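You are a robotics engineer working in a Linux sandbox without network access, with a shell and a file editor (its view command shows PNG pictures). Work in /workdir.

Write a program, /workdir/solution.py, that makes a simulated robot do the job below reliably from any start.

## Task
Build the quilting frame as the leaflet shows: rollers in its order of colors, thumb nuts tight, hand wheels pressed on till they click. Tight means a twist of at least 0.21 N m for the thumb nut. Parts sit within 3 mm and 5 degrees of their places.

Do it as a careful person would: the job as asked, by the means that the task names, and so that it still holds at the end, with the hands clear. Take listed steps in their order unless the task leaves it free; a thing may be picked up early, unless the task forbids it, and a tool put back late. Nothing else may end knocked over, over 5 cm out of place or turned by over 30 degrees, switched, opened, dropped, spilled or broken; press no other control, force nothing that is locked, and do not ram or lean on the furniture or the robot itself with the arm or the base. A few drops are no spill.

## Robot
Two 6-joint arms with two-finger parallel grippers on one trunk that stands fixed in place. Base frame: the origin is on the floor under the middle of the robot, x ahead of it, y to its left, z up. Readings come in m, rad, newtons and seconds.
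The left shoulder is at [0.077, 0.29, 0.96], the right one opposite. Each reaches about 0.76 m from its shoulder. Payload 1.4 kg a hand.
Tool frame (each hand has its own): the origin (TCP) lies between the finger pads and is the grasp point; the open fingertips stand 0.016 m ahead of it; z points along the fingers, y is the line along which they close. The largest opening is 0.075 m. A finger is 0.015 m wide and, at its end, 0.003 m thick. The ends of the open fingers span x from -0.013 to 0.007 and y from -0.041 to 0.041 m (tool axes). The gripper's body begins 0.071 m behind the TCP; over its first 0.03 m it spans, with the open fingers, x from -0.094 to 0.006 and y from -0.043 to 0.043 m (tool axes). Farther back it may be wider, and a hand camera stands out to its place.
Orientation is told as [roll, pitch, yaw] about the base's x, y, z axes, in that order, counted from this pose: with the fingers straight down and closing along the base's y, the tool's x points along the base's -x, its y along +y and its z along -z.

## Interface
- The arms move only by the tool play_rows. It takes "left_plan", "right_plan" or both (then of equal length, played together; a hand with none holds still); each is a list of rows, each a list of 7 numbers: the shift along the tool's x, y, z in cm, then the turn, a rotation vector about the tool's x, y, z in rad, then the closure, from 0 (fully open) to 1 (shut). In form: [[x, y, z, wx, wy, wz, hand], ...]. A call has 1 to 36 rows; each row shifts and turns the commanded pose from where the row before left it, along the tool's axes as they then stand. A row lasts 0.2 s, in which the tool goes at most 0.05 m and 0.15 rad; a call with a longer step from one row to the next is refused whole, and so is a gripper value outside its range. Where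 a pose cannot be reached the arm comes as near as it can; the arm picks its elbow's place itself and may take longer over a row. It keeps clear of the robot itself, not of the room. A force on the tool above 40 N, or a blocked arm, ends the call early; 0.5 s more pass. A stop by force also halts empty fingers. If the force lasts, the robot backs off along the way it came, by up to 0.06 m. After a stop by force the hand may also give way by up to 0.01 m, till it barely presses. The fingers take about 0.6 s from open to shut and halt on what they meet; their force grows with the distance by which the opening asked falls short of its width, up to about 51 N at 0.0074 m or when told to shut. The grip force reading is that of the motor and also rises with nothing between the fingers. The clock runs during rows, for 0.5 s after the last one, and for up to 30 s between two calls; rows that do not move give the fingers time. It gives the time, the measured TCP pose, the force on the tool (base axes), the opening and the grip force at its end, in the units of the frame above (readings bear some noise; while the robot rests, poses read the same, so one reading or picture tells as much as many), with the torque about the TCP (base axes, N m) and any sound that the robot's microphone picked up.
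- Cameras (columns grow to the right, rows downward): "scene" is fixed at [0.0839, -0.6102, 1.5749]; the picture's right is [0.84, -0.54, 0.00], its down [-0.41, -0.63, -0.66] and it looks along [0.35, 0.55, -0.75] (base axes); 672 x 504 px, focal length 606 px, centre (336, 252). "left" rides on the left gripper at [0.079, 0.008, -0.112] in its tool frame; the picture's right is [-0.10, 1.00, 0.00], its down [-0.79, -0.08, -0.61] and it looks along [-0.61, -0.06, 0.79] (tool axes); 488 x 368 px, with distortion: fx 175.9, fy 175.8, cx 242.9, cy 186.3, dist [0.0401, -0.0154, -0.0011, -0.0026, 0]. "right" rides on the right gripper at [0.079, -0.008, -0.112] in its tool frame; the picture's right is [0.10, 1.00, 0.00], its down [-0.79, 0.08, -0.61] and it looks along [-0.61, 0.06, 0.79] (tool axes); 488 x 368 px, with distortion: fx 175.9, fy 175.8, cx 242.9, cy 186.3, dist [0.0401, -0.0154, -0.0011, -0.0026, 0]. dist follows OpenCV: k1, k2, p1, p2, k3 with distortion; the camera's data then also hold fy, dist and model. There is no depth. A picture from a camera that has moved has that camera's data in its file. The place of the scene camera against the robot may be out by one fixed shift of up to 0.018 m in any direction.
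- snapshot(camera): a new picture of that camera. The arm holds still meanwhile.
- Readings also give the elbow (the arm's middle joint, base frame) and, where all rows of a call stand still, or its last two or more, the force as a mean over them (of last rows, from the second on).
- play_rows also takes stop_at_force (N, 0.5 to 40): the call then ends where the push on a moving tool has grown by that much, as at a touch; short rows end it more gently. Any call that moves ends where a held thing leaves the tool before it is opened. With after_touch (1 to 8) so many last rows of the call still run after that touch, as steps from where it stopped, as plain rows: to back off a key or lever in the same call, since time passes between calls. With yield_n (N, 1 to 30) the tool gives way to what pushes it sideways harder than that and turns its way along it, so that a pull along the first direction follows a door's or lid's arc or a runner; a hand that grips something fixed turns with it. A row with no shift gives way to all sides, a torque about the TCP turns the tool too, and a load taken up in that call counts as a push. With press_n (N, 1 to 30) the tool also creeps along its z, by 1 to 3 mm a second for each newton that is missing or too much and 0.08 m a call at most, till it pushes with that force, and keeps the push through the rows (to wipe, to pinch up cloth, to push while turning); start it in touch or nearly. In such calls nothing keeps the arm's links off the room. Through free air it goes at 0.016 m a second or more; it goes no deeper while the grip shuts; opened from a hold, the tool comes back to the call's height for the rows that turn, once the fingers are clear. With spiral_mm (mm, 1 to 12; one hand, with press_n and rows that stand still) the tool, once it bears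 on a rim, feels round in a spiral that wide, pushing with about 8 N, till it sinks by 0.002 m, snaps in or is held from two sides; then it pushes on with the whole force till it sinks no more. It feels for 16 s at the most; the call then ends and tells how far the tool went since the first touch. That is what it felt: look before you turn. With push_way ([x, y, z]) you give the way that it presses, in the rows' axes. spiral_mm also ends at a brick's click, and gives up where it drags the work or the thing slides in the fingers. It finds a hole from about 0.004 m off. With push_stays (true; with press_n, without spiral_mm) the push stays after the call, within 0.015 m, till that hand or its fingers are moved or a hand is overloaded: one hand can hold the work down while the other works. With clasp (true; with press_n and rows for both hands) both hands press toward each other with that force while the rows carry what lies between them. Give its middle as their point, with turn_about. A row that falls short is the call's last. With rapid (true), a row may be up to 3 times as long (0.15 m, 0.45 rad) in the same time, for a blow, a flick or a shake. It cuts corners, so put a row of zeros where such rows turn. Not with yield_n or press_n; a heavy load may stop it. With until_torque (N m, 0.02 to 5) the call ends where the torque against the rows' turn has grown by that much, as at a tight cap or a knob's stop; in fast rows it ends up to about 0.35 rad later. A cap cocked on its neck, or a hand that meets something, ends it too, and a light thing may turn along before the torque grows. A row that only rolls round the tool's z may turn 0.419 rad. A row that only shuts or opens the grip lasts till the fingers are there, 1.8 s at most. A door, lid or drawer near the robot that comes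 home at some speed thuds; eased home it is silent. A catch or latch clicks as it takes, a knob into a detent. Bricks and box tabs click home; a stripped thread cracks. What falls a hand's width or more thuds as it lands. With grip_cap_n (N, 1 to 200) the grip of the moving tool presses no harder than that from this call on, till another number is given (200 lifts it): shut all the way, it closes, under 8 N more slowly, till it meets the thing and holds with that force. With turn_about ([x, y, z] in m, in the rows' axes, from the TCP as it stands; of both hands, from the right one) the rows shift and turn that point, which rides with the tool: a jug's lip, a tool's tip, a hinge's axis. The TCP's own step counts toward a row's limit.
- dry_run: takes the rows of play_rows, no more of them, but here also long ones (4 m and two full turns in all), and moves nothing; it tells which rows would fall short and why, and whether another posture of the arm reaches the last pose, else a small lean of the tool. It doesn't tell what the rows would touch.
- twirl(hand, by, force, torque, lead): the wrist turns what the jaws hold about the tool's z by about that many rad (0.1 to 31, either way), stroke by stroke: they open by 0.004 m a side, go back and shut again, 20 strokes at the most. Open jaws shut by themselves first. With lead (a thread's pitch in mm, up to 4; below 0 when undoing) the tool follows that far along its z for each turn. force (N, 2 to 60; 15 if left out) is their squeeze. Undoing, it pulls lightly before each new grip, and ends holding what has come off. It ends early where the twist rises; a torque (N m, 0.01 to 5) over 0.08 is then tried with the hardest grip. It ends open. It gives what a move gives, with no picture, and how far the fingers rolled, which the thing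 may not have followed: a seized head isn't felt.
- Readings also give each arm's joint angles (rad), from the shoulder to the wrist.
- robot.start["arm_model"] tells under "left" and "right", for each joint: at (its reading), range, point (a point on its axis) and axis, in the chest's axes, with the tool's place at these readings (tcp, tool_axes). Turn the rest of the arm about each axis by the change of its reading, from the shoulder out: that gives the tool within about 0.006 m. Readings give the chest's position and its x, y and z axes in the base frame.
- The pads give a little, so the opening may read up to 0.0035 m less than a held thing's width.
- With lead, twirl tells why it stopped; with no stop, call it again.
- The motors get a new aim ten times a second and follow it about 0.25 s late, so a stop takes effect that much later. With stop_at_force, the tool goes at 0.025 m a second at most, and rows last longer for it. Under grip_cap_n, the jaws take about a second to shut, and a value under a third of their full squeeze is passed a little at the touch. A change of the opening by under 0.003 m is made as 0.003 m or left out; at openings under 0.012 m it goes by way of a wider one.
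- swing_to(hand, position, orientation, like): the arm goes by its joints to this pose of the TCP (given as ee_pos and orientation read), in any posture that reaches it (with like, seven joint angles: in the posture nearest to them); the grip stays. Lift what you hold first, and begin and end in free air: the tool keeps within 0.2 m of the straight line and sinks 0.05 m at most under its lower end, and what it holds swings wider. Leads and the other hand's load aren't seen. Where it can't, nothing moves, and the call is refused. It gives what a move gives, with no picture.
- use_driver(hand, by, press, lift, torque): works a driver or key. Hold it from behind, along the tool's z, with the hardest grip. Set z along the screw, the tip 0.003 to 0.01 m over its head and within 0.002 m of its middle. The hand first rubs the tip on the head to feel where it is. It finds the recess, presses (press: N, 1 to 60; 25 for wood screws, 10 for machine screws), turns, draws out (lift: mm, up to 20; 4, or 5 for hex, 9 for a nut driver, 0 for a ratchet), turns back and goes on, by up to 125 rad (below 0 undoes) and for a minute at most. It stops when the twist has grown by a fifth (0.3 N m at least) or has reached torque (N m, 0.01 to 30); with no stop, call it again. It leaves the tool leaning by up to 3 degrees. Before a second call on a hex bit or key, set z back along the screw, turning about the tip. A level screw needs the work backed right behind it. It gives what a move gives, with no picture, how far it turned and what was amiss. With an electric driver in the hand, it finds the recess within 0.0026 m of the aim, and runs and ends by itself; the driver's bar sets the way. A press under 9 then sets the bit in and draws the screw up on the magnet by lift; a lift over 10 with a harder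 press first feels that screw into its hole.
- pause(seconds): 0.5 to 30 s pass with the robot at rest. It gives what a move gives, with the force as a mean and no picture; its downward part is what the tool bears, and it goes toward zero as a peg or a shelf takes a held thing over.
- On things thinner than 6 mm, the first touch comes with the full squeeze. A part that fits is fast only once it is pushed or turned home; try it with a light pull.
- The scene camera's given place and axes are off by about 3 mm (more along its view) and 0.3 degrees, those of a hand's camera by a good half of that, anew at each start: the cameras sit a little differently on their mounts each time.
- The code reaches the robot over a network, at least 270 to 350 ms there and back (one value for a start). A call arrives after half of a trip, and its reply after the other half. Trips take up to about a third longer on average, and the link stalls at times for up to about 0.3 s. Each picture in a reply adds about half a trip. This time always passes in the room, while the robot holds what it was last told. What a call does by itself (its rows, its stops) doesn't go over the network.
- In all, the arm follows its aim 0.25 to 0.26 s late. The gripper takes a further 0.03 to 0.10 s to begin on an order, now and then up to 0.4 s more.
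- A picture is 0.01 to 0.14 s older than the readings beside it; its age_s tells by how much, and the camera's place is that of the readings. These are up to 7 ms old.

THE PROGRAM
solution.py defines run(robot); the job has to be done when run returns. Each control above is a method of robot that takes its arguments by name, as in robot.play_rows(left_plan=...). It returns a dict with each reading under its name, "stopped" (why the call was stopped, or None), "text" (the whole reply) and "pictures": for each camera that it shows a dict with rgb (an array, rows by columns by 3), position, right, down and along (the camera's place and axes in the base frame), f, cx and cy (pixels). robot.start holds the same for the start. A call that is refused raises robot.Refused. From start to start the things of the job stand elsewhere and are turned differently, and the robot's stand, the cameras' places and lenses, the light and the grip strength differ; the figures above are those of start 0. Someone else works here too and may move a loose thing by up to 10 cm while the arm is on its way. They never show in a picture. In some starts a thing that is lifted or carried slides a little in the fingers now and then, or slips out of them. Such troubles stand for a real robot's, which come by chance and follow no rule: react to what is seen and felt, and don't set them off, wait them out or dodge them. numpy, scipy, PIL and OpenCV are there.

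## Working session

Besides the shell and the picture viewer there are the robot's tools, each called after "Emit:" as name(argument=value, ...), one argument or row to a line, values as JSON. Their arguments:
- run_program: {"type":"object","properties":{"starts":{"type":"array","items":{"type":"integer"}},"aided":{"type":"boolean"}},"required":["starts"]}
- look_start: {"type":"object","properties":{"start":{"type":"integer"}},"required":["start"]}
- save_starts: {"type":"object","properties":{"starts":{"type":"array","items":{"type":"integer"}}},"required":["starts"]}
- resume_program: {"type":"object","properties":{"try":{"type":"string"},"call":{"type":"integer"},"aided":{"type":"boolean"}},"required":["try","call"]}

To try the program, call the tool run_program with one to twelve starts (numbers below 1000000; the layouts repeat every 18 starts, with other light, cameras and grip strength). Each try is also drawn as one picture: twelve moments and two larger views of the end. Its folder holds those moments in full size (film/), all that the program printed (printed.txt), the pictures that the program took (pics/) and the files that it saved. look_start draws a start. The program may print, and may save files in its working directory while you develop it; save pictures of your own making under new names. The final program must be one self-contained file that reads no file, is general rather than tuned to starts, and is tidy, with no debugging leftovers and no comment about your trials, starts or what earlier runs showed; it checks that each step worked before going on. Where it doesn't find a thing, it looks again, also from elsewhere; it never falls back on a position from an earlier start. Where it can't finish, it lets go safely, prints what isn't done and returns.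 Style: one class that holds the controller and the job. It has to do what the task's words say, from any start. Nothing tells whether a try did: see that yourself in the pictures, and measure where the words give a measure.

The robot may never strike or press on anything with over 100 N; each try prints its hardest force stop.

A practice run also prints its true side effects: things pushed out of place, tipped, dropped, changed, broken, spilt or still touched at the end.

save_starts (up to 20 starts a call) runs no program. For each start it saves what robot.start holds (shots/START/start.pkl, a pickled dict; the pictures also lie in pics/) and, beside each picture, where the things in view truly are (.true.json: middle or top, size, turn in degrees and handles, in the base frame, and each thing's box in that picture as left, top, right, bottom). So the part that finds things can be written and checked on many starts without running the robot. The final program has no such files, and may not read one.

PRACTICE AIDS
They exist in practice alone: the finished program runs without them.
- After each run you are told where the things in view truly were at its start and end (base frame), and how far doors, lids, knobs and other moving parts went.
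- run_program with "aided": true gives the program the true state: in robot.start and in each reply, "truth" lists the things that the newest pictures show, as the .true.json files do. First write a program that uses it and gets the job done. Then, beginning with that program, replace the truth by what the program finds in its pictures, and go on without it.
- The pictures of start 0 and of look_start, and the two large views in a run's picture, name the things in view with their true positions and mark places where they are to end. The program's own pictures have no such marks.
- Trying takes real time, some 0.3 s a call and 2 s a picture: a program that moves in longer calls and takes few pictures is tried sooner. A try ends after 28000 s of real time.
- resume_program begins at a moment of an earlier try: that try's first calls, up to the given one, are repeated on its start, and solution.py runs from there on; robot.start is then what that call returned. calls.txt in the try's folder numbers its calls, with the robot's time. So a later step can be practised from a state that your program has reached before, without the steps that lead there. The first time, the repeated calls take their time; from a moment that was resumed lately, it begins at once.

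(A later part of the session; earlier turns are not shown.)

```bash
cd /workdir; sed -n 236,460p src/j_fit.py
```

```text
        merit = self.judge(arm, base @ shift(0, 0.008, 0) @ poses, base[:3, :3] @ RIGHT * -0.03, 0, bodies)
        return merit.max(), poses[merit.argmax()]

    def back_frame(self, arm, fitting):
        """Sets the hand against the frame as a backing, if it gets there; gives its pose on the frame."""
        base = self.pose(self.base)
        merit, pose = self.plan_backing(arm, base, fitting, self.obstacles())
        if merit < 0.15:
            return None
        self.travel(arm, base @ shift(0, 0.03, 0) @ pose, 0)
        arm.way_out = base[:3, :3] @ RIGHT * -0.03
        for out in (0.012, 0.003):
            self.check_frame(self.look(arm))
            self.steer(arm, self.pose(self.base) @ shift(0, out, 0) @ pose)
        return pose

    def press_wheel(self, arm, fitting, twin):
        """Presses the held wheel on, harder and harder, while the other hand pushes back as hard.

        The arms give way, so about two thirds of the force asked arrives. The two last pushes are brisk, since the
        robot would end a slow one at 40 N.
        """
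        helper, wheel = self.other(arm), arm.held
        self.travel(arm, self.tool_for(arm, self.pose(self.base) @ fitting.approach[0] @ twin))
        backing = self.back_frame(helper, fitting)
        self.insert(arm, fitting, twin)
        self.heard = ""
        for force in (8, 15, 21, 27, 32, 36, 40, 44, 48, 52, 68, 84):
            base = self.pose(self.base)
            push = -force * base[:3, :3] @ fitting.way
            goal = self.tool_for(arm, base @ fitting.seat @ twin)
            courses = [(arm, [self.angles_for(arm, goal) + self.strain(arm, self.pose(wheel)[:3, 3], push)])]
            if backing is not None:
                tip = apply(self.pose(helper.tool), (0, 0, FINGERTIP))
                courses.append((helper, [self.angles_for(helper, base @ backing) + self.strain(helper, tip, -push)]))
            self.play(courses, pace=0.003 if force < 60 else 0.045, still=2)
            self.say("press", force, "out %.1f" % (1e3 * self.out_of_seat(wheel, fitting, fitting.seat @ twin)), self.reply["right_ft_force"], self.reply["left_ft_force"], (gap(self.pose(arm.tool), goal) * U).round(1), backing is not None and (gap(self.pose(helper.tool), base @ backing) * U).round(1))  # DEV
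            clicked = "snap" in self.heard or "click" in self.heard
            if clicked or norm(gap(self.pose(arm.tool), goal)[:3]) > 0.012 + 0.0002 * force:
                break
        self.relax([arm, helper])
        self.loosen(self.base, spread(2, 0.7) * RESTING)
        self.withdraw([helper])
        self.look_at_held(arm)
        if not clicked:
            raise Trouble("the wheel does not click")

    # ------------------------------------------------------------ the whole job

    def lose(self, arm):
        """Takes note that what the hand held has fallen."""
        self.attach(arm.held, None, SLACK)
        arm.held.lost, arm.held = True, None

    def free_hands(self):
        """Gets both hands out of the work and empty; what they still hold goes back on the table."""
        for arm in self.arms.values():
            if arm.held and not self.grips(arm):
                self.lose(arm)
            if not arm.held and arm.closure == 1:
                self.relax([arm])
                self.set_jaws([(arm, arm.opening + 2 * RELEASE_GAP)])
            self.withdraw([arm])
        for arm in self.arms.values():
            if arm.held:
                self.park(self.other(arm))
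                self.put_aside(arm)

    def put_aside(self, arm):
        """Lays what the hand holds on the table nearby, upright if the grasp allows."""
        thing = arm.held
        drops, rests, tolls = self.free_places(thing, DROPS.get(thing.kind, []))
        tolls = tolls + 0.3 * norm((rests - self.pose(thing))[:, :3, 3]) + 0.4 * (rests[:, 2, 2] < 0.9)
        drops, rests = ((poses[:, None] @ TWINS[thing.kind]).reshape(-1, 4, 4) for poses in (drops, rests))
        tools, tolls = self.tool_for(arm, drops), np.repeat(tolls, len(TWINS[thing.kind]))
        likely = np.argsort(tolls - self.judge(arm, tools, HOVER * UP))[:600]
        merit = np.min([self.judge(arm, tools[likely], HOVER * UP, jaws_for(arm.grasp, spare), self.obstacles())
                        for spare in (0, RELEASE_GAP)], 0)
        best = likely[np.argmax(merit - tolls[likely] - (merit < 0.15))]
        if merit.max() < 0.1 or tolls[best] > 5:
            raise Trouble(f"there is no place to put the {thing.kind} down")
        self.set_down(arm, drops[best], rests[best])
        self.look_closely(thing)

    def find_fallen(self, thing, views, area):
        """Looks for a part in any way that it may lie on the table or the frame, or on its way into a seat."""
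        kind, base = thing.kind, self.pose(self.base)
        rests = [(rest, area) for rest in RESTS[kind]]
        hints = [base @ pose for fitting in itertools.chain(*self.stages) if fitting.kind == kind and not fitting.thing
                 for pose in (fitting.rest, *fitting.steps[4::2])]
        if kind != "base" and not self.base.lost:
            rests += [(shift(0, 0, height) @ rest, (base, (0.125, 0.135))) for height in FLOORS[1:] for rest in LIES[kind]]
        self.find([thing], views, rests, hints, RESTING if kind == "base" else 1, spare=2)

    def find_holders(self, views):
        """Fits the strip and the cradle afresh, and looks for them if the pictures do not show them near their places."""
        for holder in self.all_of("strip", "cradle"):
            trial = self.try_place(holder, holder.T, views)
            if holder.lost or trial.shown > 60 and trial.match < 0.25:
                holder.lost = True
                self.find([holder], views, [(RESTS[holder.kind][0], None)])
            elif trial.match > 0.45:
                self.attach(holder, None, spread(1.5, 0.7) * RESTING, trial.T)

    def look_closely(self, thing):
        """Checks a part from two sides and close by; only so does a nut or a wheel show which way up it lies."""
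        kind, found = thing.kind, self.pose(thing)
        points = apply(found, SKINS[kind])
        views = [self.view_of(points.mean(0), yaw, 0.22) for yaw in (-0.7, 0.7)]
        thing.lost = True
        views = [self.study(view) for view in views + [self.snap()]]
        trials = [self.try_place(thing, found, views, RESTING if kind == "base" else 1)]
        if kind in ROUND:
            trials[0].match -= 0.1
            floors = {min(FLOORS, key=lambda height: abs(TABLE + height - points[:, 2].min()))}
            if kind == "washer" and max(floors) < CHEEK_TOP:
                floors |= {0, PLATE_TOP, RIB_TOP}
            for floor, rest in itertools.product(floors, LIES[kind]):
                for T in turn(Z, np.arange(0, 360, 30 if abs(rest[2, 2]) < 0.9 else 360) * DEG) @ rest:
                    middle = np.mean(points - apply(T, SKINS[kind]), 0)
                    trials.append(self.try_place(thing, shift(*middle[:2], TABLE + floor) @ T, views))
        best = max(trials, key=lambda trial: trial.match)
        self.say("CLOSELY", kind, best.T[:3, 3], best.T[2, :3], "%.2f first %.2f shown %.0f" % (best.match, trials[0].match, best.shown))  # DEV
        if best.match > 0.35:
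            self.attach(thing, None, 0.3 * ROUGH[kind] * RESTING, best.T)
            thing.lost = False
        return views

    def find_again(self, thing):
        """Looks for a lost thing, first round the place where it was last and then all over the table."""
        views, last = [], self.pose(thing)[:3, 3]
        for area in (last[2] > TABLE - 0.01 and (shift(*last), 0.16 + SIZES[thing.kind]), None, None):
            if area:
                fresh = [self.view_of(np.r_[last[:2], TABLE], yaw) for yaw in (-0.5, 0.5)]
                for arm in self.arms.values():
                    self.park(arm)
                fresh.append(self.snap())
            else:
                fresh = self.sweep(self.rng.uniform(-0.5, 0.5, 6))
            views += [self.study(view) for view in fresh]
            self.find_holders(views)
            for attempt in range(3):
                if attempt < 2:
                    self.find_fallen(thing, views, area)
                else:
                    self.search_for(thing.kind, views)
                if not thing.lost:
                    views += self.look_closely(thing)
                    if not thing.lost:
                        return

    def take_stock(self, thing):
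        """Notes if a part that was found again lies on the frame, or has even dropped into its seat."""
        local = inv(self.pose(self.base)) @ self.pose(thing)
        if np.abs(local[:2, 3]).max() < 0.14 and local[2, 3] > BOARD_TOP / 2:
            self.attach(thing, self.base, spread(1, 1))
        seat = self.seat_near(thing, 0.003)
        if seat and thing.kind != "wheel":
            self.confirm(None, thing, *seat)

    def recover(self):
        self.free_hands()
        for thing in self.things:
            if thing.lost and thing.kind in PARTS:
                self.find_again(thing)
                if not thing.lost and thing is not self.base:
                    self.take_stock(thing)

    def persist(self, action, *arguments, tries=7):
        """Does a step; after a mishap it puts things in order and tries again."""
        for attempt in range(tries):
            try:
                if attempt:
                    self.recover()
                return action(*arguments)
            except Trouble as trouble:
                print(f"Mishap: {trouble}.")
                if attempt == tries - 1:
                    raise

    def arrange(self, stage):
        """Slides the frame to where the stage is easy; the last stage is done at its first place if may be."""
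        for thing in self.loose(stage[-1].kind):
            if self.handiness(thing, self.pose(thing)) < 0.3:
                self.drag(thing)
        self.slide_frame(self.best_stand(stage, self.home if stage is self.stages[-1] else self.pose(self.base)))

    def install(self, fitting):
        if fitting.thing is None:
            self.put(fitting)
        if fitting.kind == "nut":
            self.tighten(fitting.thing)
        fitting.done = True

    def clear_hands(self):
        self.free_hands()
        for arm in self.arms.values():
            self.park(arm)

    def assemble(self):
        if not self.stages:
            self.survey()
        for stage in self.stages:
            if stage is not self.stages[0] and not any(fitting.done for fitting in stage):
                self.persist(self.arrange, stage)
            for fitting in stage:
                if not fitting.done:
                    self.persist(self.install, fitting)

    def build(self):
        """Does the job, leaves the hands clear whatever comes of it, and tells what is not done."""
        for part in (self.assemble, self.clear_hands):
            try:
                if part == self.assemble or self.table:
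                    part()
            except (Trouble, self.robot.Refused) as trouble:
                print(f"Giving up: {trouble}.")
        missing = [fitting.kind for stage in self.stages for fitting in stage if not fitting.done]
        if self.stages and not missing:
            print("The quilting frame is built.")
        else:
            print(f"Not done: {', '.join(missing) or 'all of the frame'}.")
```

```bash
cd /workdir; cat src/f_motion.py src/i_job.py
```

```text
    # ------------------------------------------------------------ moving the arms

    def set_angles(self, arm, reading):
        angles = posture(arm.foot, reading)
        arm.play = np.clip(arm.play - (angles - arm.angles), -BACKLASH, BACKLASH)
        arm.angles = angles

    def note(self, reply):
        """Takes in the readings of a reply; after a stop or a pose out of reach, the command is near the reading."""
        self.reply, self.heard = reply, self.heard + str(reply.get("heard", ""))
        self.halt = reply["stopped"] or next((key for key in reply if "hand out of reach" in key), "")
        for arm in self.arms.values():
            reading = self.reading(arm)
            self.set_angles(arm, reading)
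            arm.opening = reply[arm.name + "_opening"]
            if self.halt:
                arm.command, arm.trips = reading, 0

    def angles_for(self, arm, T, straightest=-np.pi):
        """What the joints must read for the tool to truly stand at these poses."""
        true = posture(arm.root.T, T @ inv(arm.tool.T), straightest)
        return true - self.bend(arm, true)

    def play(self, courses, pace=0.04, still=0, **options):
        """Runs arms together through equally many postures; a course is (arm, postures) or has closures too."""
        ways = [[arm.command, *links(arm.foot, np.asarray(postures))[-1]] for arm, postures, *_ in courses]
        limits = (pace, (0.42 if options.get("rapid") else 0.14) * min(1, pace / 0.02))
        sizes = [[norm(gap(B, A).reshape(2, 3)) / limits for A, B in zip(way, way[1:])] for way in ways]
        counts = np.ceil(np.max(sizes, (0, 2))).clip(1).astype(int)
        plans = {}
        for (arm, postures, *closures), way in zip(courses, ways):
            closures = closures[0] if closures else [arm.closure] * len(postures)
            poses = np.concatenate([[way[0]]] + [between(A, B, n) for A, B, n in zip(way, way[1:], counts)])
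            steps = inv(poses[:-1]) @ poses[1:]
            turns = Rotation.from_matrix(steps[:, :3, :3]).as_rotvec()
            rows = np.c_[100 * steps[:, :3, 3], turns, np.repeat(closures, counts)].tolist()
            arm.command, arm.closure = way[-1], float(closures[-1])
            plans[arm.name + "_plan"] = rows + [[0.0] * 6 + [arm.closure]] * still
        for first in range(0, counts.sum() + still, 36):
            self.note(self.robot.play_rows(**{key: rows[first:first + 36] for key, rows in plans.items()}, **options))
            if self.halt:
                return False
        return True

    def steer(self, arm, T, learning=0.1):
        """One slow step to the pose, commanded ahead by what the joints' friction holds back.

        The sticky wrist joints are left alone where they are nearly right; the others make up for them.
        Of what the step misses, the share called learning is added to later commands.
        """
        start, point = arm.angles, self.reading(arm)[:3, 3]
        need = self.angles_for(arm, T) - start
        moves = np.array([levers(arm.foot, start, point, way) for way in np.eye(3)])
        idle = need[3:] * (np.abs(need[3:]) < 0.006)
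        need += np.r_[np.linalg.solve(moves[:, :3], moves[:, 3:] @ idle), -idle]
        share = np.clip(np.abs(need) / 0.004, 0, 1)
        lead = np.clip(posture(arm.foot, arm.command) - start - arm.bias, -FRICTION, FRICTION)
        lead += share * (np.sign(need) * FRICTION - lead)
        if not self.play([(arm, [start + need + lead + arm.bias])], pace=0.002, still=2):
            raise Trouble(f"the {arm.name} hand did not get through: {self.halt}")
        arm.bias = np.clip(arm.bias + learning * share * (start + need - arm.angles), -0.02, 0.02)

    def straight(self, moves, pace):
        """The courses that take each arm's tool along a straight line to its pose."""
        count = int(max(norm(gap(T, self.pose(arm.tool))[:3]) for arm, T in moves) / pace) + 1
        ways = [(arm, self.angles_for(arm, between(self.pose(arm.tool), T, count), -1.03)) for arm, T in moves]
        return [(arm, (way + arm.bias).clip(*limits(arm))) for arm, way in ways]

    def glide(self, arm, T, pace=0.02):
        self.run_free(self.straight([(arm, T)], pace), 1.2 * pace)

    def strain(self, arm, point, force, torque=0):
        """How far the joints must be commanded ahead for the hand to exert a force at a point, and a torque."""
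        return levers(arm.root.T, arm.angles + self.bend(arm, arm.angles), point, force, torque) / STIFFNESS

    def relax(self, arms):
        """Takes the strain off the arms: they are told to be where they are."""
        self.play([(arm, [arm.angles]) for arm in arms], pace=0.012, still=1)

    def set_jaws(self, openings, **options):
        """Opens or shuts each hand to its width and waits for the fingers."""
        self.play([(arm, [posture(arm.foot, arm.command)], [np.clip(1 - width / STROKE, 0, 1)])
                   for arm, width in openings], still=2, **options)

    def obstacles(self, without=(), arms=()):
        skipped = [*without, *(arm.held for arm in self.arms.values())]
        bodies = [(self.pose(t), SHAPES[t.kind]) for t in self.present() if not any(t is s for s in skipped)]
        bodies += [(self.table.T, self.table.fence), (np.eye(4), TRUNK)]
        for arm in arms:
            joints = links(arm.root.T, arm.angles + arm.joints.T)
            bodies += [(joints[-1], PALM + LENS)] + [(joints[i], solids) for i, solids in LIMBS.items()]
        return bodies

    def other(self, arm):
        return self.arms[ARMS[arm.name == ARMS[0]]]

    def load(self, arm):
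        """The surface of what the arm holds, in the tool's frame."""
        if arm.held is None:
            return np.zeros((0, 4))
        points = apply(arm.held.T, SKINS[arm.held.kind])
        return np.c_[points, np.full(len(points), 0.008)]

    def route(self, arm, T, opening):
        """Postures from here to the pose: the plain swing of the joints, lifted and drawn in as far as needed."""
        start, end = arm.angles + self.bend(arm, arm.angles), posture(arm.root.T, T @ inv(arm.tool.T))
        plain = links(arm.root.T, np.linspace(start, end, 12))[-1]
        length = norm(np.diff(plain[:, :3, 3], axis=0)).sum() + 0.2 * np.abs(end - start).max()
        count = int(length / 0.03) + 2
        plain = links(arm.root.T, np.linspace(start, end, count))[-1]
        inward = unit((arm.root.T[:3, 3] - plain[:, :3, 3]) * (1, 1, 0))
        ease = np.sin(np.linspace(0, np.pi, count))[:, None] ** 0.7
        bodies, load, best = self.obstacles(arms=[self.other(arm)]), self.load(arm), (-9, None)
        low, high = limits(arm) + arm.joints.T + [[0.02], [-0.02]]
        for level, drawn in ((0, 0), (0.15, 0), (0.19, 0), (0.19, 0.05), (0.23, 0.05), (0.23, 0.12), (0.28, 0.16)):
            middle = plain.copy()
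            middle[:, 2, 3] = np.maximum(middle[:, 2, 3], TABLE + level)
            middle[:, :3, 3] += drawn * ease * inward
            rise, sink = (int(abs(middle[i, 2, 3] - plain[i, 2, 3]) / 0.03) + 1 for i in (0, -1))
            way = np.concatenate([[plain[0]], between(plain[0], middle[0], rise), middle[1:],
                                  between(middle[-1], plain[-1], sink)])
            way = posture(arm.root.T, way, min(start[2], end[2], -0.85)).clip(low, high)
            way = way[np.r_[True, norm(np.diff(way, axis=0)) > 1e-4]]
            fine = (np.repeat(way, 2, 0)[1:] + np.repeat(way, 2, 0)[:-1]) / 2
            free = room(arm.root.T, fine, opening, bodies, load, extra=0.008)
            gone = np.r_[0, norm(np.diff(links(arm.root.T, fine)[-1][:, :3, 3], axis=0)).cumsum()] / 0.2
            wanted = np.minimum(np.minimum(free[0] + gone, free[-1] + gone[-1] - gone) - 0.05, 1)
            merit = min(1, 1 + np.min((free - wanted) / wanted.clip(0.3)))
            best = max(best, (merit - 0.3 * level - 0.3 * drawn, way), key=lambda option: option[0])
            if merit == 1:
                break
        if best[0] < 0.3:
            raise NoWay(f"the {arm.name} arm finds no free way")
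        return best[1] - self.bend(arm, best[1])

    def run_free(self, courses, pace):
        """Runs courses through free air; where the arms then come to rest tells what they are commanded to."""
        rests = []
        for arm, postures, *_ in courses:
            rests.append(arm.angles)
            for angles in postures:
                rests[-1] = np.clip(rests[-1], angles - FRICTION, angles + FRICTION)
        if not self.play(courses, pace, still=3):
            raise Trouble(f"an arm did not get through: {self.halt}")
        for (arm, *_), rest in zip(courses, rests):
            arm.trips, arm.bias = arm.trips + 1, np.zeros(6)
            drift = gap(self.reading(arm), links(arm.foot, rest)[-1])
            arm.command = nudge(arm.command, drift * (1 if norm(drift[:3]) > 0.008 else max(1 / arm.trips, 0.2)))

    def travel(self, arm, T, opening=None):
        """Goes through free space to the pose, the fingers meanwhile taking the opening."""
        closure = arm.closure if opening is None else np.clip(1 - opening / STROKE, 0, 1)
        way = self.route(arm, T, max(arm.opening, opening or 0))
        arm.way_out = None
        self.run_free([(arm, way, [arm.closure] * (len(way) // 2) + [closure] * (len(way) - len(way) // 2))], 0.045)

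    def withdraw(self, arms):
        """Draws the hands straight back out of the work, the way they came."""
        moves = [(arm, shift(*arm.way_out) @ self.pose(arm.tool)) for arm in arms if arm.way_out is not None]
        for _ in range(2):
            if any(norm(gap(T, self.pose(arm.tool))[:3]) > 0.009 for arm, T in moves):
                self.run_free(self.straight(moves, 0.015), 0.018)
        for arm in arms:
            arm.way_out = None

    def parking(self, arm):
        """The pose in which a hand is out of the way, in front of its shoulder."""
        return pointing((*arm.foot[:2, 3] + 0.22 * self.table.T[:2, X], TABLE + 0.24), heading(self.table.T), 15 * DEG)

    def park(self, arm):
        if norm(gap(self.parking(arm), self.pose(arm.tool))[:3]) > 0.03:
            self.travel(arm, self.parking(arm))

    def snap(self, arm=None):
        """A picture from an arm's camera or the fixed one, with the robot's state when it was taken."""
        name = arm.name if arm else "scene"
        view = make_view(self.robot.snapshot(camera=name)["pictures"][name])
        if arm:
            self.set_angles(arm, view.T @ inv(arm.mount))
        view.arm, view.camera = arm, arm.lens if arm else self.scene
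        view.state = [(a.angles, a.play, a.opening) for a in self.arms.values()]
        view.T, view.shares = self.pose(view.camera), None
        return view

    @contextmanager
    def as_in(self, view):
        """For a while, the arms count as standing where they stood when the picture was taken."""
        def swap(states):
            before = [(arm.angles, arm.play, arm.opening) for arm in self.arms.values()]
            for arm, state in zip(self.arms.values(), states):
                arm.angles, arm.play, arm.opening = state
            return before

        now = swap(view.state)
        try:
            yield
        finally:
            swap(now)

    def study(self, view, least=0.35):
        with self.as_in(view):
            self.forget_slack(view)
            self.absorb(view, least)
        return view

    def look(self, arm=None):
        return self.study(self.snap(arm))

    # ------------------------------------------------------------ the survey

    def search_for(self, kind, views):
        """Looks in the pictures for the lost things of a kind, in their holder if they have one."""
        lost = [thing for thing in self.all_of(kind) if thing.lost]
        holder, extent, places = HOLDERS.get(kind, (None, None, ()))
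        holders = [thing.T for thing in self.all_of(holder) if not thing.lost]
        if lost and kind == "cradle":
            self.find_cradle(lost[0], views)
        elif lost and holders:
            self.find(lost, views, [(RESTS[kind][0], (holders[0], extent))], [holders[0] @ T for T in places])
        elif lost and kind != "washer":
            self.find(lost, views, [(RESTS[kind][0], None)])

    def survey(self):
        """Finds the table and all that is on it, and learns the robot's errors on the way."""
        for group in INVENTORY:
            for kind, count in group.items():
                for _ in range(count):
                    self.add_thing(kind, np.eye(4), SLACK)
        (self.base,), (leaflet,) = self.all_of("base"), self.all_of("leaflet")
        views = [self.snap()]
        self.find_table(views)
        for yaws in ((-20, 15, -20, 20, -15, 10), (20, -20, 20, -15, 25, -20, 30), (0, -40, 40, -40, 0)):
            views += [self.view_of(T[:3, 3], distance=0.22) for T in self.vacancies("washer")] + self.sweep(np.array(yaws) * DEG)
            for group in INVENTORY:
                for kind in group:
                    self.search_for(kind, views)
                self.calibrate(views)
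            self.find_table(views)
            if not any(thing.lost for thing in self.things):
                break
        if self.base.lost or leaflet.lost:
            raise Trouble("the base or the leaflet is not to be found")
        self.home = self.pose(self.base)
        sheet = inv(self.table.T) @ leaflet.T @ shift(-0.004, 0, 0) @ turn(Y, LEAFLET_LEAN)
        self.table.fence[-1] = box((0, 0.1), both(LEAFLET_WIDTH / 2 + 0.01), (0, LEAFLET_LENGTH + 0.01), "unknown", sheet)
        self.table.backdrop.append(self.table.fence[-1])
        leaflet.lost = True
        self.stages = make_stages(self.read_leaflet(leaflet.T, views))

    def read_leaflet(self, T, views):
        """The rollers' colors, from the tape on, as the leaflet's view from above shows them against its paper."""
        sheet, readings = T @ turn(Y, LEAFLET_LEAN - 90 * DEG), []
        for _ in range(4):
            for view, offset in itertools.product(views, np.arange(-8, 9, 2) * MM):
                pixels = plane_pixels(view, sheet, STRIPES + offset, STRIPE_MIDDLE + np.arange(-16, 80, 2) * MM)
                tones = cv2.remap(view.tone, pixels, None, cv2.INTER_LINEAR)
                inks = np.median(tones[:, :17], 1) - np.median(tones[:, 34:], (0, 1))
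                readings += [(norm(inks - [INKS[color] for color in order]).max(), order)
                             for order in itertools.permutations(COLORS)]
            self.say("LEAFLET", sorted(readings)[0], min(r for r in readings if r[1] != min(readings)[1]))  # DEV
            if min(readings)[0] < 0.25:
                return min(readings)[1]
            views = [self.study(self.view_of(apply(T, (-0.05, STRIPE_MIDDLE, 0)), distance=0.25))]
        raise Trouble("the leaflet cannot be read")

    # ------------------------------------------------------------ drawing the frame into reach

    def loose(self, kind):
        return [thing for thing in self.all_of(kind) if not thing.lost and thing.seat is None]

    def frame_parts(self):
        return [thing for thing in self.things if thing is self.base or thing.parent is self.base]

    def stands(self):
        """The poses to which the frame can slide without touching anything or leaving the table."""
        now = self.pose(self.base)
        rim = skin(SHAPES["base"][:1], 0.012)
        rim = rim[np.any(np.abs(rim[:, :2]) > (0.11, 0.122), 1)] + (0, 0, 0.01)
        bodies = [(shift(0, 0, 0.01) @ T, solids) for T, solids in self.obstacles(self.frame_parts())]
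        least = min(0.012, clearance(apply(now, rim), bodies).min() - MM)
        middle = apply(inv(self.table.T), self.home[:3, 3])
        for x, y, yaw in itertools.product(np.arange(-0.09, 0.01, 0.015), (0.02, 0, -0.02, -0.04, -0.07, -0.1),
                                           (26, 18, 9, 0, -9, -18, -24)):
            T = self.table.T @ shift(*(middle + (x, y, 0))) @ turn(Z, yaw * DEG)
            points = apply(between(now, T, 7), rim)
            inside = apply(inv(self.table.T), points[-1])[:, 0].min() > self.table.near
            if inside and clearance(points.reshape(-1, 3), bodies).min() > least:
                yield T

    def takings(self, fittings, without=()):
        """For each loose part that these fittings need, the merit of each arm's grasps on it."""
        return [(t.kind, np.array([self.rate(arm, t.kind, self.pose(t), bodies=self.obstacles([t, *without])).max(1)
                                   for arm in self.arms.values()]))
                for kind in dict.fromkeys(fitting.kind for fitting in fittings) for t in self.loose(kind)]

    def ease(self, fittings, stand, takings, bodies=None):
        """How easily the fittings get their parts, each the handiest one left, with the frame at this stand."""
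        merits, takings = [], list(takings)
        for f in fittings:
            goal, rise = stand @ f.goal, stand[:3, :3] @ f.rise
            giving = [self.rate(arm, f.kind, goal, rise, RELEASE_GAP, bodies).max(1) for arm in self.arms.values()]
            ways = [np.max(np.minimum(np.maximum(taking, 0.4 * (kind == "wheel")), giving) - 0.5 * GRASPS[kind].cost)
                    if kind == f.kind else -9 for kind, taking in takings]
            merits.append(max(ways + [-1]))
            if merits[-1] > -1:
                takings.pop(np.argmax(ways))
            if f.kind == "nut":
                turning = 2 * self.plan_strokes(stand @ f.seat, bodies).merit
                merits[-1] = turning if f.thing else min(3 * merits[-1], turning)
            if f.kind == "wheel":
                merits[-1] = min(merits[-1], self.plan_backing(self.arms["left"], stand, f, bodies)[0])
            bodies = bodies and bodies + [(stand @ f.seat, SHAPES[f.kind])]
        return (2 * min(merits) + np.mean(merits)) / 3

    def best_stand(self, fittings, favored):
        """Where the frame should stand for these fittings; the likeliest stands are rated again with all that is near."""
        takings, now, best = self.takings(fittings, self.frame_parts()), self.base.T, (-9, favored)
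        tolls = [(0, favored)] + [(0.1 + norm(gap(T, favored) * (1, 1, 1, 0, 0, 0.2)), T) for T in self.stands()]
        hopes = [(self.ease(fittings, T, takings) - toll, toll, T) for toll, T in tolls]
        for hope, toll, T in sorted(hopes, key=lambda option: -option[0])[:60]:
            if hope > best[0] + 0.02:
                self.base.T = T
                merit = self.ease(fittings, T, self.takings(fittings), self.obstacles()) - toll
                best = max(best, (merit, T), key=lambda option: option[0])
        self.base.T = now
        self.options = [best]  # DEV
        return best[1]

    def plan_slide(self, goal):
        """The parts and grasps by which to slide the frame: a hand on each side, or else one on the side that goes farther."""
        now = self.pose(self.base)
        sides = [max((t for t in self.all_of("cheek", "rail") if t.seat is not None and side * t.T[1, 3] > 0),
                     key=lambda t: t.T[2, 3]) for side in (1, -1)]
        farther = max(sides, key=lambda part: norm(gap(goal @ part.T, now @ part.T)[:3]))
        for holds in (zip(sides, self.arms.values()), [(farther, *self.arms.values())]):
            plans = [(part, self.plan_carry(part.kind, now @ part.T, goal @ part.T, HOVER * UP, self.obstacles([part]), arms, True))
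                     for part, *arms in holds]
            if all(plan.merit > 0.2 for _, plan in plans):
                return plans
        return []

    def slide_frame(self, goal):
        """Takes the frame by its sides and slides it to the goal; the soft arms are led on by what they lag."""
        plans = self.plan_slide(goal)
        if not plans or norm(gap(goal, self.pose(self.base)) * (1, 1, 1, 0, 0, 0.15)) < 0.015:
            return
        arms = [plan.arm for _, plan in plans]
        if len(arms) == 1:
            self.park(self.other(arms[0]))
        for part, plan in plans:
            self.reach_for(part, plan)
        self.set_jaws([(arm, 0) for arm in arms])
        start = now = self.pose(self.base)
        holds = [inv(now) @ self.pose(arm.tool) for arm in arms]
        aim = goal
        for _ in range(2):
            way = between(start, aim, int(norm(gap(aim, start) * (1, 1, 1, 0, 0, 0.15)) / 0.008) + 1)
            if not self.play([(arm, self.angles_for(arm, way @ hold)) for arm, hold in zip(arms, holds)], 0.012, 2):
                break
            lag = np.mean([gap(goal, self.pose(arm.tool) @ inv(hold)) for arm, hold in zip(arms, holds)], 0)
            start, aim = aim, nudge(aim, 0.8 * lag * (1, 1, 0, 0, 0, 1))
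        self.relax(arms)
        moved = np.mean([gap(self.pose(arm.tool) @ inv(hold), now) for arm, hold in zip(arms, holds)], 0)
        self.attach(self.base, None, spread(3, 1.5) * RESTING, nudge(now, moved * (1, 1, 0, 0, 0, 1)))
        self.set_jaws([(arm, 0.02 + 2 * GRASP_GAP) for arm in arms])
        self.withdraw(arms)
        for arm in arms:
            self.check_frame(self.look(arm))
```

```bash
cd /workdir; cat src/e_belief.py src/g_finding.py
```

```text
# ---------------------------------------------------------------- the builder

SLACK = spread(0.7, 0.15)
RESTING = np.array([1, 1, 0.02, 0.02, 0.02, 1])


class Trouble(Exception):
    """A step did not work out."""


class NoWay(Trouble):
    """There is no free path to a pose."""


class Builder:
    def __init__(self, robot):
        self.robot = robot
        self.reply = robot.start
        self.rng = np.random.default_rng(0)
        self.cov = np.zeros((0, 0))
        self.nodes, self.things = [], []
        self.table = self.base = self.home = None
        self.stages, self.heard, self.halt = [], "", ""
        self.scene = self.add_node(make_view(robot.start["pictures"]["scene"]).T, None, spread(11, 0.3))
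        self.arms = {name: self.add_arm(name) for name in ARMS}
        self.untaught = self.remember()

    # ------------------------------------------------------------ what is believed to be where

    def add_node(self, T, parent, sigma, **more):
        """A pose that the filter estimates, given in the frame of its parent."""
        n = len(self.cov)
        self.cov = np.pad(self.cov, (0, 6))
        self.cov[n:, n:] = np.diag(sigma ** 2)
        self.nodes.append(Bag(T=T, parent=parent, at=slice(n, n + 6), arm=None))
        vars(self.nodes[-1]).update(more)
        return self.nodes[-1]

    def add_arm(self, name):
        """The chain from an arm's foot to its camera; the joints' node holds their offsets in place of a pose."""
        arm = Bag(name=name, foot=shift(*self.reply["chest position"]) @ SHOULDER[name], play=np.zeros(6), held=None)
        reading = self.reading(arm)
        arm.angles = arm.seen_at = posture(arm.foot, reading)
        arm.command, arm.bias, arm.trips, arm.opening, arm.closure = reading, np.zeros(6), 0, STROKE, 0.0
        arm.way_out, arm.grasp, arm.flops = None, None, []
        arm.mount = inv(reading) @ make_view(self.reply["pictures"][name]).T
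        arm.root = self.add_node(arm.foot, None, spread((9, 5, 5), 0.8))
        arm.joints = self.add_node(np.zeros(6), arm.root, np.array([0.7, 1, 0.7, 2.6, 1.5, 1.2]) * DEG, arm=arm)
        arm.tool = self.add_node(np.eye(4), arm.joints, SLACK)
        arm.lens = self.add_node(arm.mount, arm.tool, spread((1.6, 1.3, 2), 0.2))
        return arm

    def add_thing(self, kind, T, sigma):
        self.things.append(self.add_node(T, None, sigma, kind=kind, lost=True, seat=None))
        return self.things[-1]

    def all_of(self, *kinds):
        return [thing for thing in self.things if thing.kind in kinds]

    def present(self):
        """The things whose places are known."""
        return [thing for thing in self.things if not (thing.lost or thing.parent is self.base and self.base.lost)]

    def reading(self, arm):
        R = Rotation.from_euler("xyz", self.reply[arm.name + "_orientation"]).as_matrix()
        return frame(R, self.reply[arm.name + "_ee_pos"]) @ DOWN

    def bend(self, arm, angles):
        """What the joints truly stand at, less what they read."""
        return arm.joints.T + arm.play + droop(arm.foot, angles)

    def chain(self, node):
        """A node's pose in the world, and the twist that each entry of the filter's state gives it."""
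        if node is None:
            return np.eye(4), np.zeros((6, len(self.cov)))
        above, effect = self.chain(node.parent)
        if node.arm:
            *joints, T = links(above, node.arm.angles + self.bend(node.arm, node.arm.angles))
            axes = np.array([F[:3, k] for F, k in zip(joints, JOINT_AXES)])
            effect[:, node.at] = np.c_[np.cross([F[:3, 3] for F in joints], axes), axes].T
        else:
            T, R = above @ node.T, above[:3, :3]
            effect[:, node.at] = np.block([[R, np.cross(T[:3, 3], R.T).T], [0 * R, R]])
        return T, effect

    def pose(self, node):
        if node is None:
            return np.eye(4)
        if node.arm:
            return links(self.pose(node.parent), node.arm.angles + self.bend(node.arm, node.arm.angles))[-1]
        return self.pose(node.parent) @ node.T

    def loosen(self, node, sigma):
        """Adds doubt to a pose, along its parent's axes."""
        self.cov[node.at, node.at] += np.diag(sigma ** 2)

    def attach(self, node, parent, sigma, T=None):
        """Hands a thing to a new parent, where it is or at the world pose T, and forgets how well that was known."""
        node.T = inv(self.pose(parent)) @ (self.pose(node) if T is None else T)
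        node.parent = parent
        self.cov[node.at] = self.cov[:, node.at] = 0
        self.loosen(node, sigma)

    def correct(self, before, change):
        for node, T in zip(self.nodes, before):
            node.T = T + change[node.at] if node.arm else nudge(T, change[node.at])

    def remember(self):
        return [node.T for node in self.nodes], self.cov.copy()

    def restore(self, poses, cov):
        self.correct(poses, np.zeros(len(cov)))
        self.cov = cov

    def forget_slack(self, view):
        """An arm's local error fades as it moves away from where the last picture measured it."""
        arm = view.arm
        if arm is None:
            return
        kept = np.exp(-norm(arm.angles - arm.seen_at) / 0.5)
        arm.tool.T = nudge(np.eye(4), kept * gap(arm.tool.T, np.eye(4)))
        self.cov[arm.tool.at] *= kept
        self.cov[:, arm.tool.at] *= kept
        self.loosen(arm.tool, SLACK * np.sqrt(1.3 - kept ** 2))
        arm.seen_at = arm.angles

    def screens(self, camera):
        """The shelf and the robot, which only hide things from a camera."""
        bodies = [(self.table.T, self.table.fence[:1])] if self.table else []
        for arm in self.arms.values():
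            T = self.pose(arm.tool)
            bodies += [(T, PALM)] + [(T @ shift(0, side * arm.opening / 2, 0), FINGERS[side]) for side in FINGERS]
            if camera is not arm.lens:
                joints = links(arm.root.T, arm.angles + arm.joints.T)
                bodies += [(T, LENS)] + [(joints[i], solids) for i, solids in LIMBS.items()]
        return bodies

    def bodies_in(self, view, things):
        """All that a picture may show, these things first."""
        view.T = self.pose(view.camera)
        others = [thing for thing in self.things if not thing.lost and not any(thing is t for t in things)]
        bodies = [(self.pose(thing), SHAPES[thing.kind]) for thing in things + others]
        return bodies + self.screens(view.camera) + [(self.table.T, self.table.backdrop)]

    def edges_in(self, view, things):
        return visible_edges(view, self.bodies_in(view, things), len(things))

    def painted(self, view, thing):
        """The share of the pixels where a thing should be that show its paint, not that behind it; a half if few tell."""
        bodies = self.bodies_in(view, [thing])
        corners = project(view, apply(bodies[0][0], SKINS[thing.kind]))
        low, high = np.clip([corners.min(0) - 10, corners.max(0) + 10], 0, view.size - 1).astype(int)
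        columns, rows = np.mgrid[low[0]:high[0] + 1, low[1]:high[1] + 1].reshape(2, -1)
        ways, tones = rays(view, np.c_[columns, rows]), view.tone[rows, columns]
        (_, body, paint, _), (_, _, behind, _) = (cast(view.T[:3, 3], ways, bodies[first:]) for first in (0, 1))
        own, other = ((tones - TONES[paints]) * (0.5, 1, 1) for paints in (paint, behind))
        tint = np.median(np.vstack([other[(body != 0) & np.isfinite(other[:, 0])], np.zeros(3)]), 0)
        telling = (body == 0) & (norm(own - other) > 0.2)
        return (np.sum(norm(own - tint)[telling] < norm(other - tint)[telling]) + 10) / (telling.sum() + 20)

    def linearize(self, view, things, edges):
        """Places the edges; returns the twist against the camera that the state gives each thing."""
        view.T, moved = self.chain(view.camera)
        poses, effects = zip(*map(self.chain, things))
        place_edges(view, edges, np.array(poses))
        return np.vstack([effect - moved for effect in effects])

    def fit(self, view, things, least):
        """Lays the things' outlines on the picture and, if they match well enough, takes the result in."""
        before, change = [node.T for node in self.nodes], np.zeros(len(self.cov))
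        edges = self.edges_in(view, things)
        for thing in things:
            thing.shown = thing.match = thing.ends = 0
        for scale in (1, 0.3, 0, 0, 0):
            if edges.weight.sum() < 4:
                self.correct(before, 0 * change)
                return False
            effect = self.linearize(view, things, edges)
            lever = np.zeros((len(edges.owner), len(things), 6))
            lever[np.arange(len(lever)), edges.owner] = edges.lever
            lever = lever.reshape(len(lever), -1)
            link = self.cov @ effect.T
            prior = effect @ link
            if scale:
                sizes, modes = np.linalg.eig(prior @ (lever.T * edges.weight) @ lever / edges.weight.sum())
                order = [i for i in np.argsort(-sizes.real)[:7] if sizes[i].real * scale ** 2 > 0.25]
                if not order or sizes[order[0]].real * scale ** 2 < 0.8:
                    continue
                pull = (lever.T * edges.weight) @ lever @ modes[:, order].real
                moves = scale * link @ pull / np.sqrt(np.sum(pull * (prior @ pull), 0))
                change = change + moves @ search(view, edges, lever @ effect @ moves, self.rng)
                self.correct(before, change)
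                edges = self.edges_in(view, things)
                continue
            offset, trust = locate(view, edges, 2)
            aim, rest = offset + lever @ effect @ change, offset
            for width in (1, 0.5, 0.4):
                weight = edges.weight * trust / (1 + (rest / width) ** 2) ** 2 / 0.6 ** 2
                info = (lever.T * weight) @ lever
                gain = link @ np.linalg.inv(np.eye(len(info)) + info @ prior)
                change = gain @ (lever.T * weight) @ aim
                rest = aim - lever @ effect @ change
            self.correct(before, change)
        good = edges.weight * np.minimum(2 * trust, 1) / (1 + (rest / 0.8) ** 4)
        for i, thing in enumerate(things):
            thing.shown = edges.weight[edges.owner == i].sum()
            thing.match = good[edges.owner == i].sum() / max(thing.shown, 1e-9)
            ends = (edges.owner == i) & (np.abs(edges.local[:, 0]) > 0.107)
            thing.ends = np.sum(good[ends] - 0.5 * edges.weight[ends])
        getattr(view, 'edges', []).append((edges, rest))  # DEV
        if good.sum() < least * edges.weight.sum():
            self.correct(before, 0 * change)
            return False
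        self.cov = self.cov - gain @ info @ link.T
        self.cov = (self.cov + self.cov.T) / 2
        return True

    def doubt(self, thing):
        """How far off, roughly, the ends of a thing may be against its parent."""
        return np.sqrt(np.diag(self.cov)[thing.at] @ np.repeat([1, SIZES[thing.kind] ** 2], 3))

    def absorb(self, view, least):
        """Fits the well-known things together, which settles the camera, and then each doubtful one."""
        view.edges = []  # DEV
        things = sorted(self.present(), key=lambda thing: -SIZES[thing.kind])
        sure = [thing for thing in things if self.doubt(thing) < 3 * MM]
        for thing in sure:
            self.loosen(thing, spread(0.06, 0.02) * RESTING)
        doubtful = [thing for thing in things if not any(thing is t for t in sure)]
        if sure:
            self.fit(view, sure, least)
        for thing in doubtful:
            self.fit(view, [thing], 0.45)
        view.T = self.pose(view.camera)


    # ------------------------------------------------------------ finding things

    def prepare(self, view):
        """Notes for each pixel the height of the nearest known body, and which paint it shows."""
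        with self.as_in(view):
            view.T = self.pose(view.camera)
            known = [(self.pose(t), SHAPES[t.kind]) for t in self.present()]
            bodies = known + self.screens(view.camera)
        grid = np.stack(np.meshgrid(*(np.arange(1.5, n, 4) for n in view.size)), -1)
        ways = rays(view, grid.reshape(-1, 2))
        depth, body, _, _ = cast(view.T[:3, 3], ways, bodies)
        height = np.where(body >= len(known), 9, np.where(body < 0, 0, view.T[2, 3] + depth * ways[:, 2]))
        height = height.reshape(grid.shape[:2]).astype(np.float32)
        view.cover = cv2.dilate(cv2.resize(height, view.size.tolist(), interpolation=cv2.INTER_NEAREST), np.ones((3, 3)))
        if view.shares is None:
            view.shares = paint_shares(view)

    def find_table(self, views):
        """The table's frame lies on its top, square to the edge that faces the robot, and over the robot's middle."""
        xs, ys = np.arange(-0.1, 1, 0.004), np.arange(-1, 1, 0.004)
        for view in views:
            self.prepare(view)
        share, seen = plan_view(views, PAINT["table"], [shift(0, 0, TABLE)], xs, ys)
        slope = np.stack(np.gradient(cv2.GaussianBlur(share, (0, 0), 1)), -1)
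        rows, columns = np.nonzero(cv2.erode(np.uint8(seen > 0), np.ones((7, 7))) & (norm(slope) > 0.05))
        edges, nears = [], np.arange(0.15, 0.55, 0.002)
        for angle in np.arange(-75, 75, 0.25) * DEG:
            way = turn(Z, angle)[:2, X]
            votes = np.histogram(way @ (xs[rows], ys[columns]), nears, weights=slope[rows, columns] @ way)[0]
            votes = np.convolve(votes, (1, 2, 3, 3, 3, 2, 1), "same")
            edges.append((votes.max(), angle, nears[votes.argmax()] + MM))
        votes, angle, near = max(edges)
        self.say("TABLE", round(votes), angle / DEG, near)  # DEV
        if votes < 30:
            raise Trouble("the table is not in view")
        beyond = box((near + 0.32, 1), (-0.4, 0.3), (0, 0.3), "unknown")
        self.table = Bag(T=turn(Z, angle) @ shift(0, 0, TABLE), near=near,
                         backdrop=[box((near, near + 0.5), both(1), (-0.03, 0), "table")],
                         fence=[box((-0.4, near), (0.44, 1), (-0.5, 0.32), "robot"), beyond])

    def view_of(self, point, yaw=None, distance=0.3):
        """A picture of a place from above, by the free hand that gets there best; without a yaw, from any side."""
        yaw = self.rng.uniform(-1, 1) if yaw is None else yaw
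        offers = []
        for arm in self.arms.values():
            swing = np.arctan2(*(point - arm.foot[:3, 3])[1::-1])
            options = list(itertools.product(np.arange(-60, 61, 15) * DEG, np.arange(0, 50, 10) * DEG))
            poses = np.array([pointing(point, swing + a, tilt) @ shift(0.28 * distance - 0.079, 0, 0.112 - 0.96 * distance)
                              for a, tilt in options])
            angles = posture(arm.root.T, poses)
            free = room(arm.root.T, angles, STROKE, self.obstacles(), self.load(arm), extra=0.02)
            merit = np.minimum(np.minimum(comfort(arm, angles - arm.joints.T), free), 1) - 0.2 * (arm.held is not None)
            offers += [(m - 0.3 * tilt - 0.2 * abs(a - yaw) - 0.3 * norm(point - arm.foot[:3, 3]), arm, T)
                       for m, (a, tilt), T in zip(merit, options, poses) if m > 0.5]
        for _, arm, T in sorted(offers, key=lambda offer: -offer[0])[:12:3]:
            self.park(self.other(arm))
            with suppress(NoWay):
                self.travel(arm, T, None if arm.held else STROKE)
                return self.snap(arm)
        return self.snap()

    def sweep(self, yaws):
        """Pictures all along the table."""
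        views = [self.view_of(apply(self.table.T, (self.table.near + 0.19, y, 0)), yaw)
                 for y, yaw in zip(np.linspace(-0.38, 0.42, len(yaws)), yaws)]
        return views + [self.snap()]

    def propose(self, kind, rest, views, count, area):
        """The likeliest poses of a thing that rests this way, by where its paints show in the plan view."""
        cell = 0.002 if SIZES[kind] < 0.05 else 0.003
        xs, ys = np.arange(self.table.near - 0.04, self.table.near + 0.5, cell), np.arange(-0.56, 0.66, cell)
        marks = []
        for solid in MARKS[kind]:
            corners = apply(rest, solid.corners)
            low, high = corners[:, 2].min(), corners[:, 2].max()
            planes = [self.table.T @ shift(0, 0, low + part * (high - low)) for part in (0.3, 0.8)]
            share, seen = plan_view(views, solid.paint, planes, xs, ys)
            marks.append((corners, np.where(seen > 0, share, 0.15).astype(np.float32)))
        round_ = SIZES[kind] < 0.05 and abs(rest[2, 2]) > 0.9
        span = (-9, 10) if kind == "leaflet" else (0, 1 if round_ else 360 if len(marks) > 1 or abs(rest[2, 2]) < 0.9 else 180)
        yaws = np.arange(*span, 3 if SIZES[kind] > 0.05 else 20) * DEG
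        best, best_yaw = np.full((2, len(xs), len(ys)), -1.0)
        for yaw in yaws:
            merit = np.mean([cv2.filter2D(share, -1, stencil(apply(turn(Z, yaw), corners), cell))
                             for corners, share in marks], 0)
            best_yaw[merit > best], best = yaw, np.maximum(best, merit)
        grid, poses = np.stack(np.meshgrid(xs, ys, indexing="ij"), -1), []
        if area:
            within = inv(area[0]) @ self.table.T
            best[np.any(np.abs(grid @ within[:2, :2].T + within[:2, 3]) > area[1], -1)] = -1
        while len(poses) < count and best.max() > (0.35 * poses[0][0] if poses else 0.05):
            at = np.unravel_index(best.argmax(), best.shape)
            poses.append((best[at], self.table.T @ shift(*grid[at], 0) @ turn(Z, best_yaw[at]) @ rest))
            along, across = np.moveaxis((grid - grid[at]) @ turn(Z, best_yaw[at])[:2, :2], -1, 0)
            best[(np.abs(along) < 0.012 + 0.7 * SIZES[kind]) & (np.abs(across) < 0.02)] = -1
        return poses

    def richest(self, views, things):
        """The pictures, those first that show most of the things."""
        def shown(view):
            with self.as_in(view):
                return self.edges_in(view, things).weight.sum()
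        return sorted(views, key=shown, reverse=True)

    def try_place(self, thing, T, views, free=RESTING):
        """Fits the thing near a pose in the pictures that show it best; gives the match, and changes nothing."""
        before = self.remember()
        self.attach(thing, None, ROUGH[thing.kind] * free, T)
        trial = Bag(good=0, shown=0, ends=0)
        for view in self.richest(views, [thing])[:3]:
            with self.as_in(view):
                self.forget_slack(view)
                self.fit(view, [thing], 0.35)
            trial.good += thing.match * thing.shown
            trial.shown += thing.shown
            trial.ends += thing.ends
        trial.T, trial.match = thing.T, trial.good / (trial.shown + 8)
        self.restore(*before)
        return trial

    def could_rest(self, kind, T, without=()):
        """Whether something bears a thing at this pose, and it sticks in nothing."""
        points, bodies = apply(T, SKINS[kind]), self.obstacles(without)[:-2] + [(self.table.T, self.table.backdrop)]
        core = 0.6 * points + 0.4 * points.mean(0)
        borne = not self.stages or clearance(points, bodies).min() < 0.0055
        return borne and np.mean(clearance(core, bodies) < -0.0025) < 0.1

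    def find(self, things, views, rests, hints=(), free=RESTING, spare=1):
        """Looks for lost things of one kind in the pictures; a roller lies the way round that its ends fit better."""
        kind = things[0].kind
        for view in views:
            self.prepare(view)
        offers, taken = [], [self.pose(thing) for thing in self.all_of(kind) if not thing.lost]
        proposals = [pair for rest, area in rests for pair in self.propose(kind, rest, views, len(things) + spare, area)]
        for merit, T in sorted(proposals, key=lambda pair: -pair[0])[:16] + [(0.2, T) for T in hints]:
            twins = [T, T @ turn(Z, np.pi)] if kind in COLORS else [T]
            trials = sorted((self.try_place(things[0], twin, views, free) for twin in twins), key=lambda trial: -trial.ends)
            trials[0].merit = trials[0].match + 0.5 * merit
            offers.append(trials[0])
        offers.sort(key=lambda offer: -offer.merit)
        self.offers = offers  # DEV
        for offer in offers:
            lost = [thing for thing in things if thing.lost]
            apart = all(norm(apply(inv(T), offer.T[:3, 3]) / (SIZES[kind], 0.015, 1)) > 1 for T in taken)
            likely = offer.match > 0.38 and offer.merit > 0.58
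            if lost and apart and likely and (kind not in PARTS or self.could_rest(kind, offer.T)):
                self.attach(lost[0], None, 0.4 * ROUGH[kind] * free, offer.T)
                lost[0].lost, lost[0].origin = False, offer.T
                taken.append(offer.T)

    def find_cradle(self, cradle, views):
        """The cradle lies under the rollers."""
        rollers = [thing for thing in self.things if thing.kind in COLORS and not thing.lost]
        trials = [self.try_place(cradle, roller.T @ shift(0, y, -CRADLE_AXIS), views)
                  for roller in rollers[:1] for y in SLOTS]
        best = max(trials, key=lambda trial: trial.match, default=None)
        if best and best.match > 0.35:
            self.attach(cradle, None, spread(1.5, 1) * RESTING, best.T)
            cradle.lost = False

    def calibrate(self, views):
        """Learns the errors of arms and cameras afresh from the things found so far."""
        poses, cov = self.untaught
        self.restore(poses, np.pad(cov, (0, len(self.cov) - len(cov))))
        for k in (X, Y):
            together = [node.at.start + k for node in [self.scene] + [arm.root for arm in self.arms.values()]]
            self.cov[np.ix_(together, together)] += 0.008 ** 2
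        found = [thing for thing in self.things if not thing.lost]
        for thing in found:
            self.loosen(thing, spread(1.5, 0.5) * RESTING)
        for view in self.richest(views, found):
            self.study(view, least=0.55)
```

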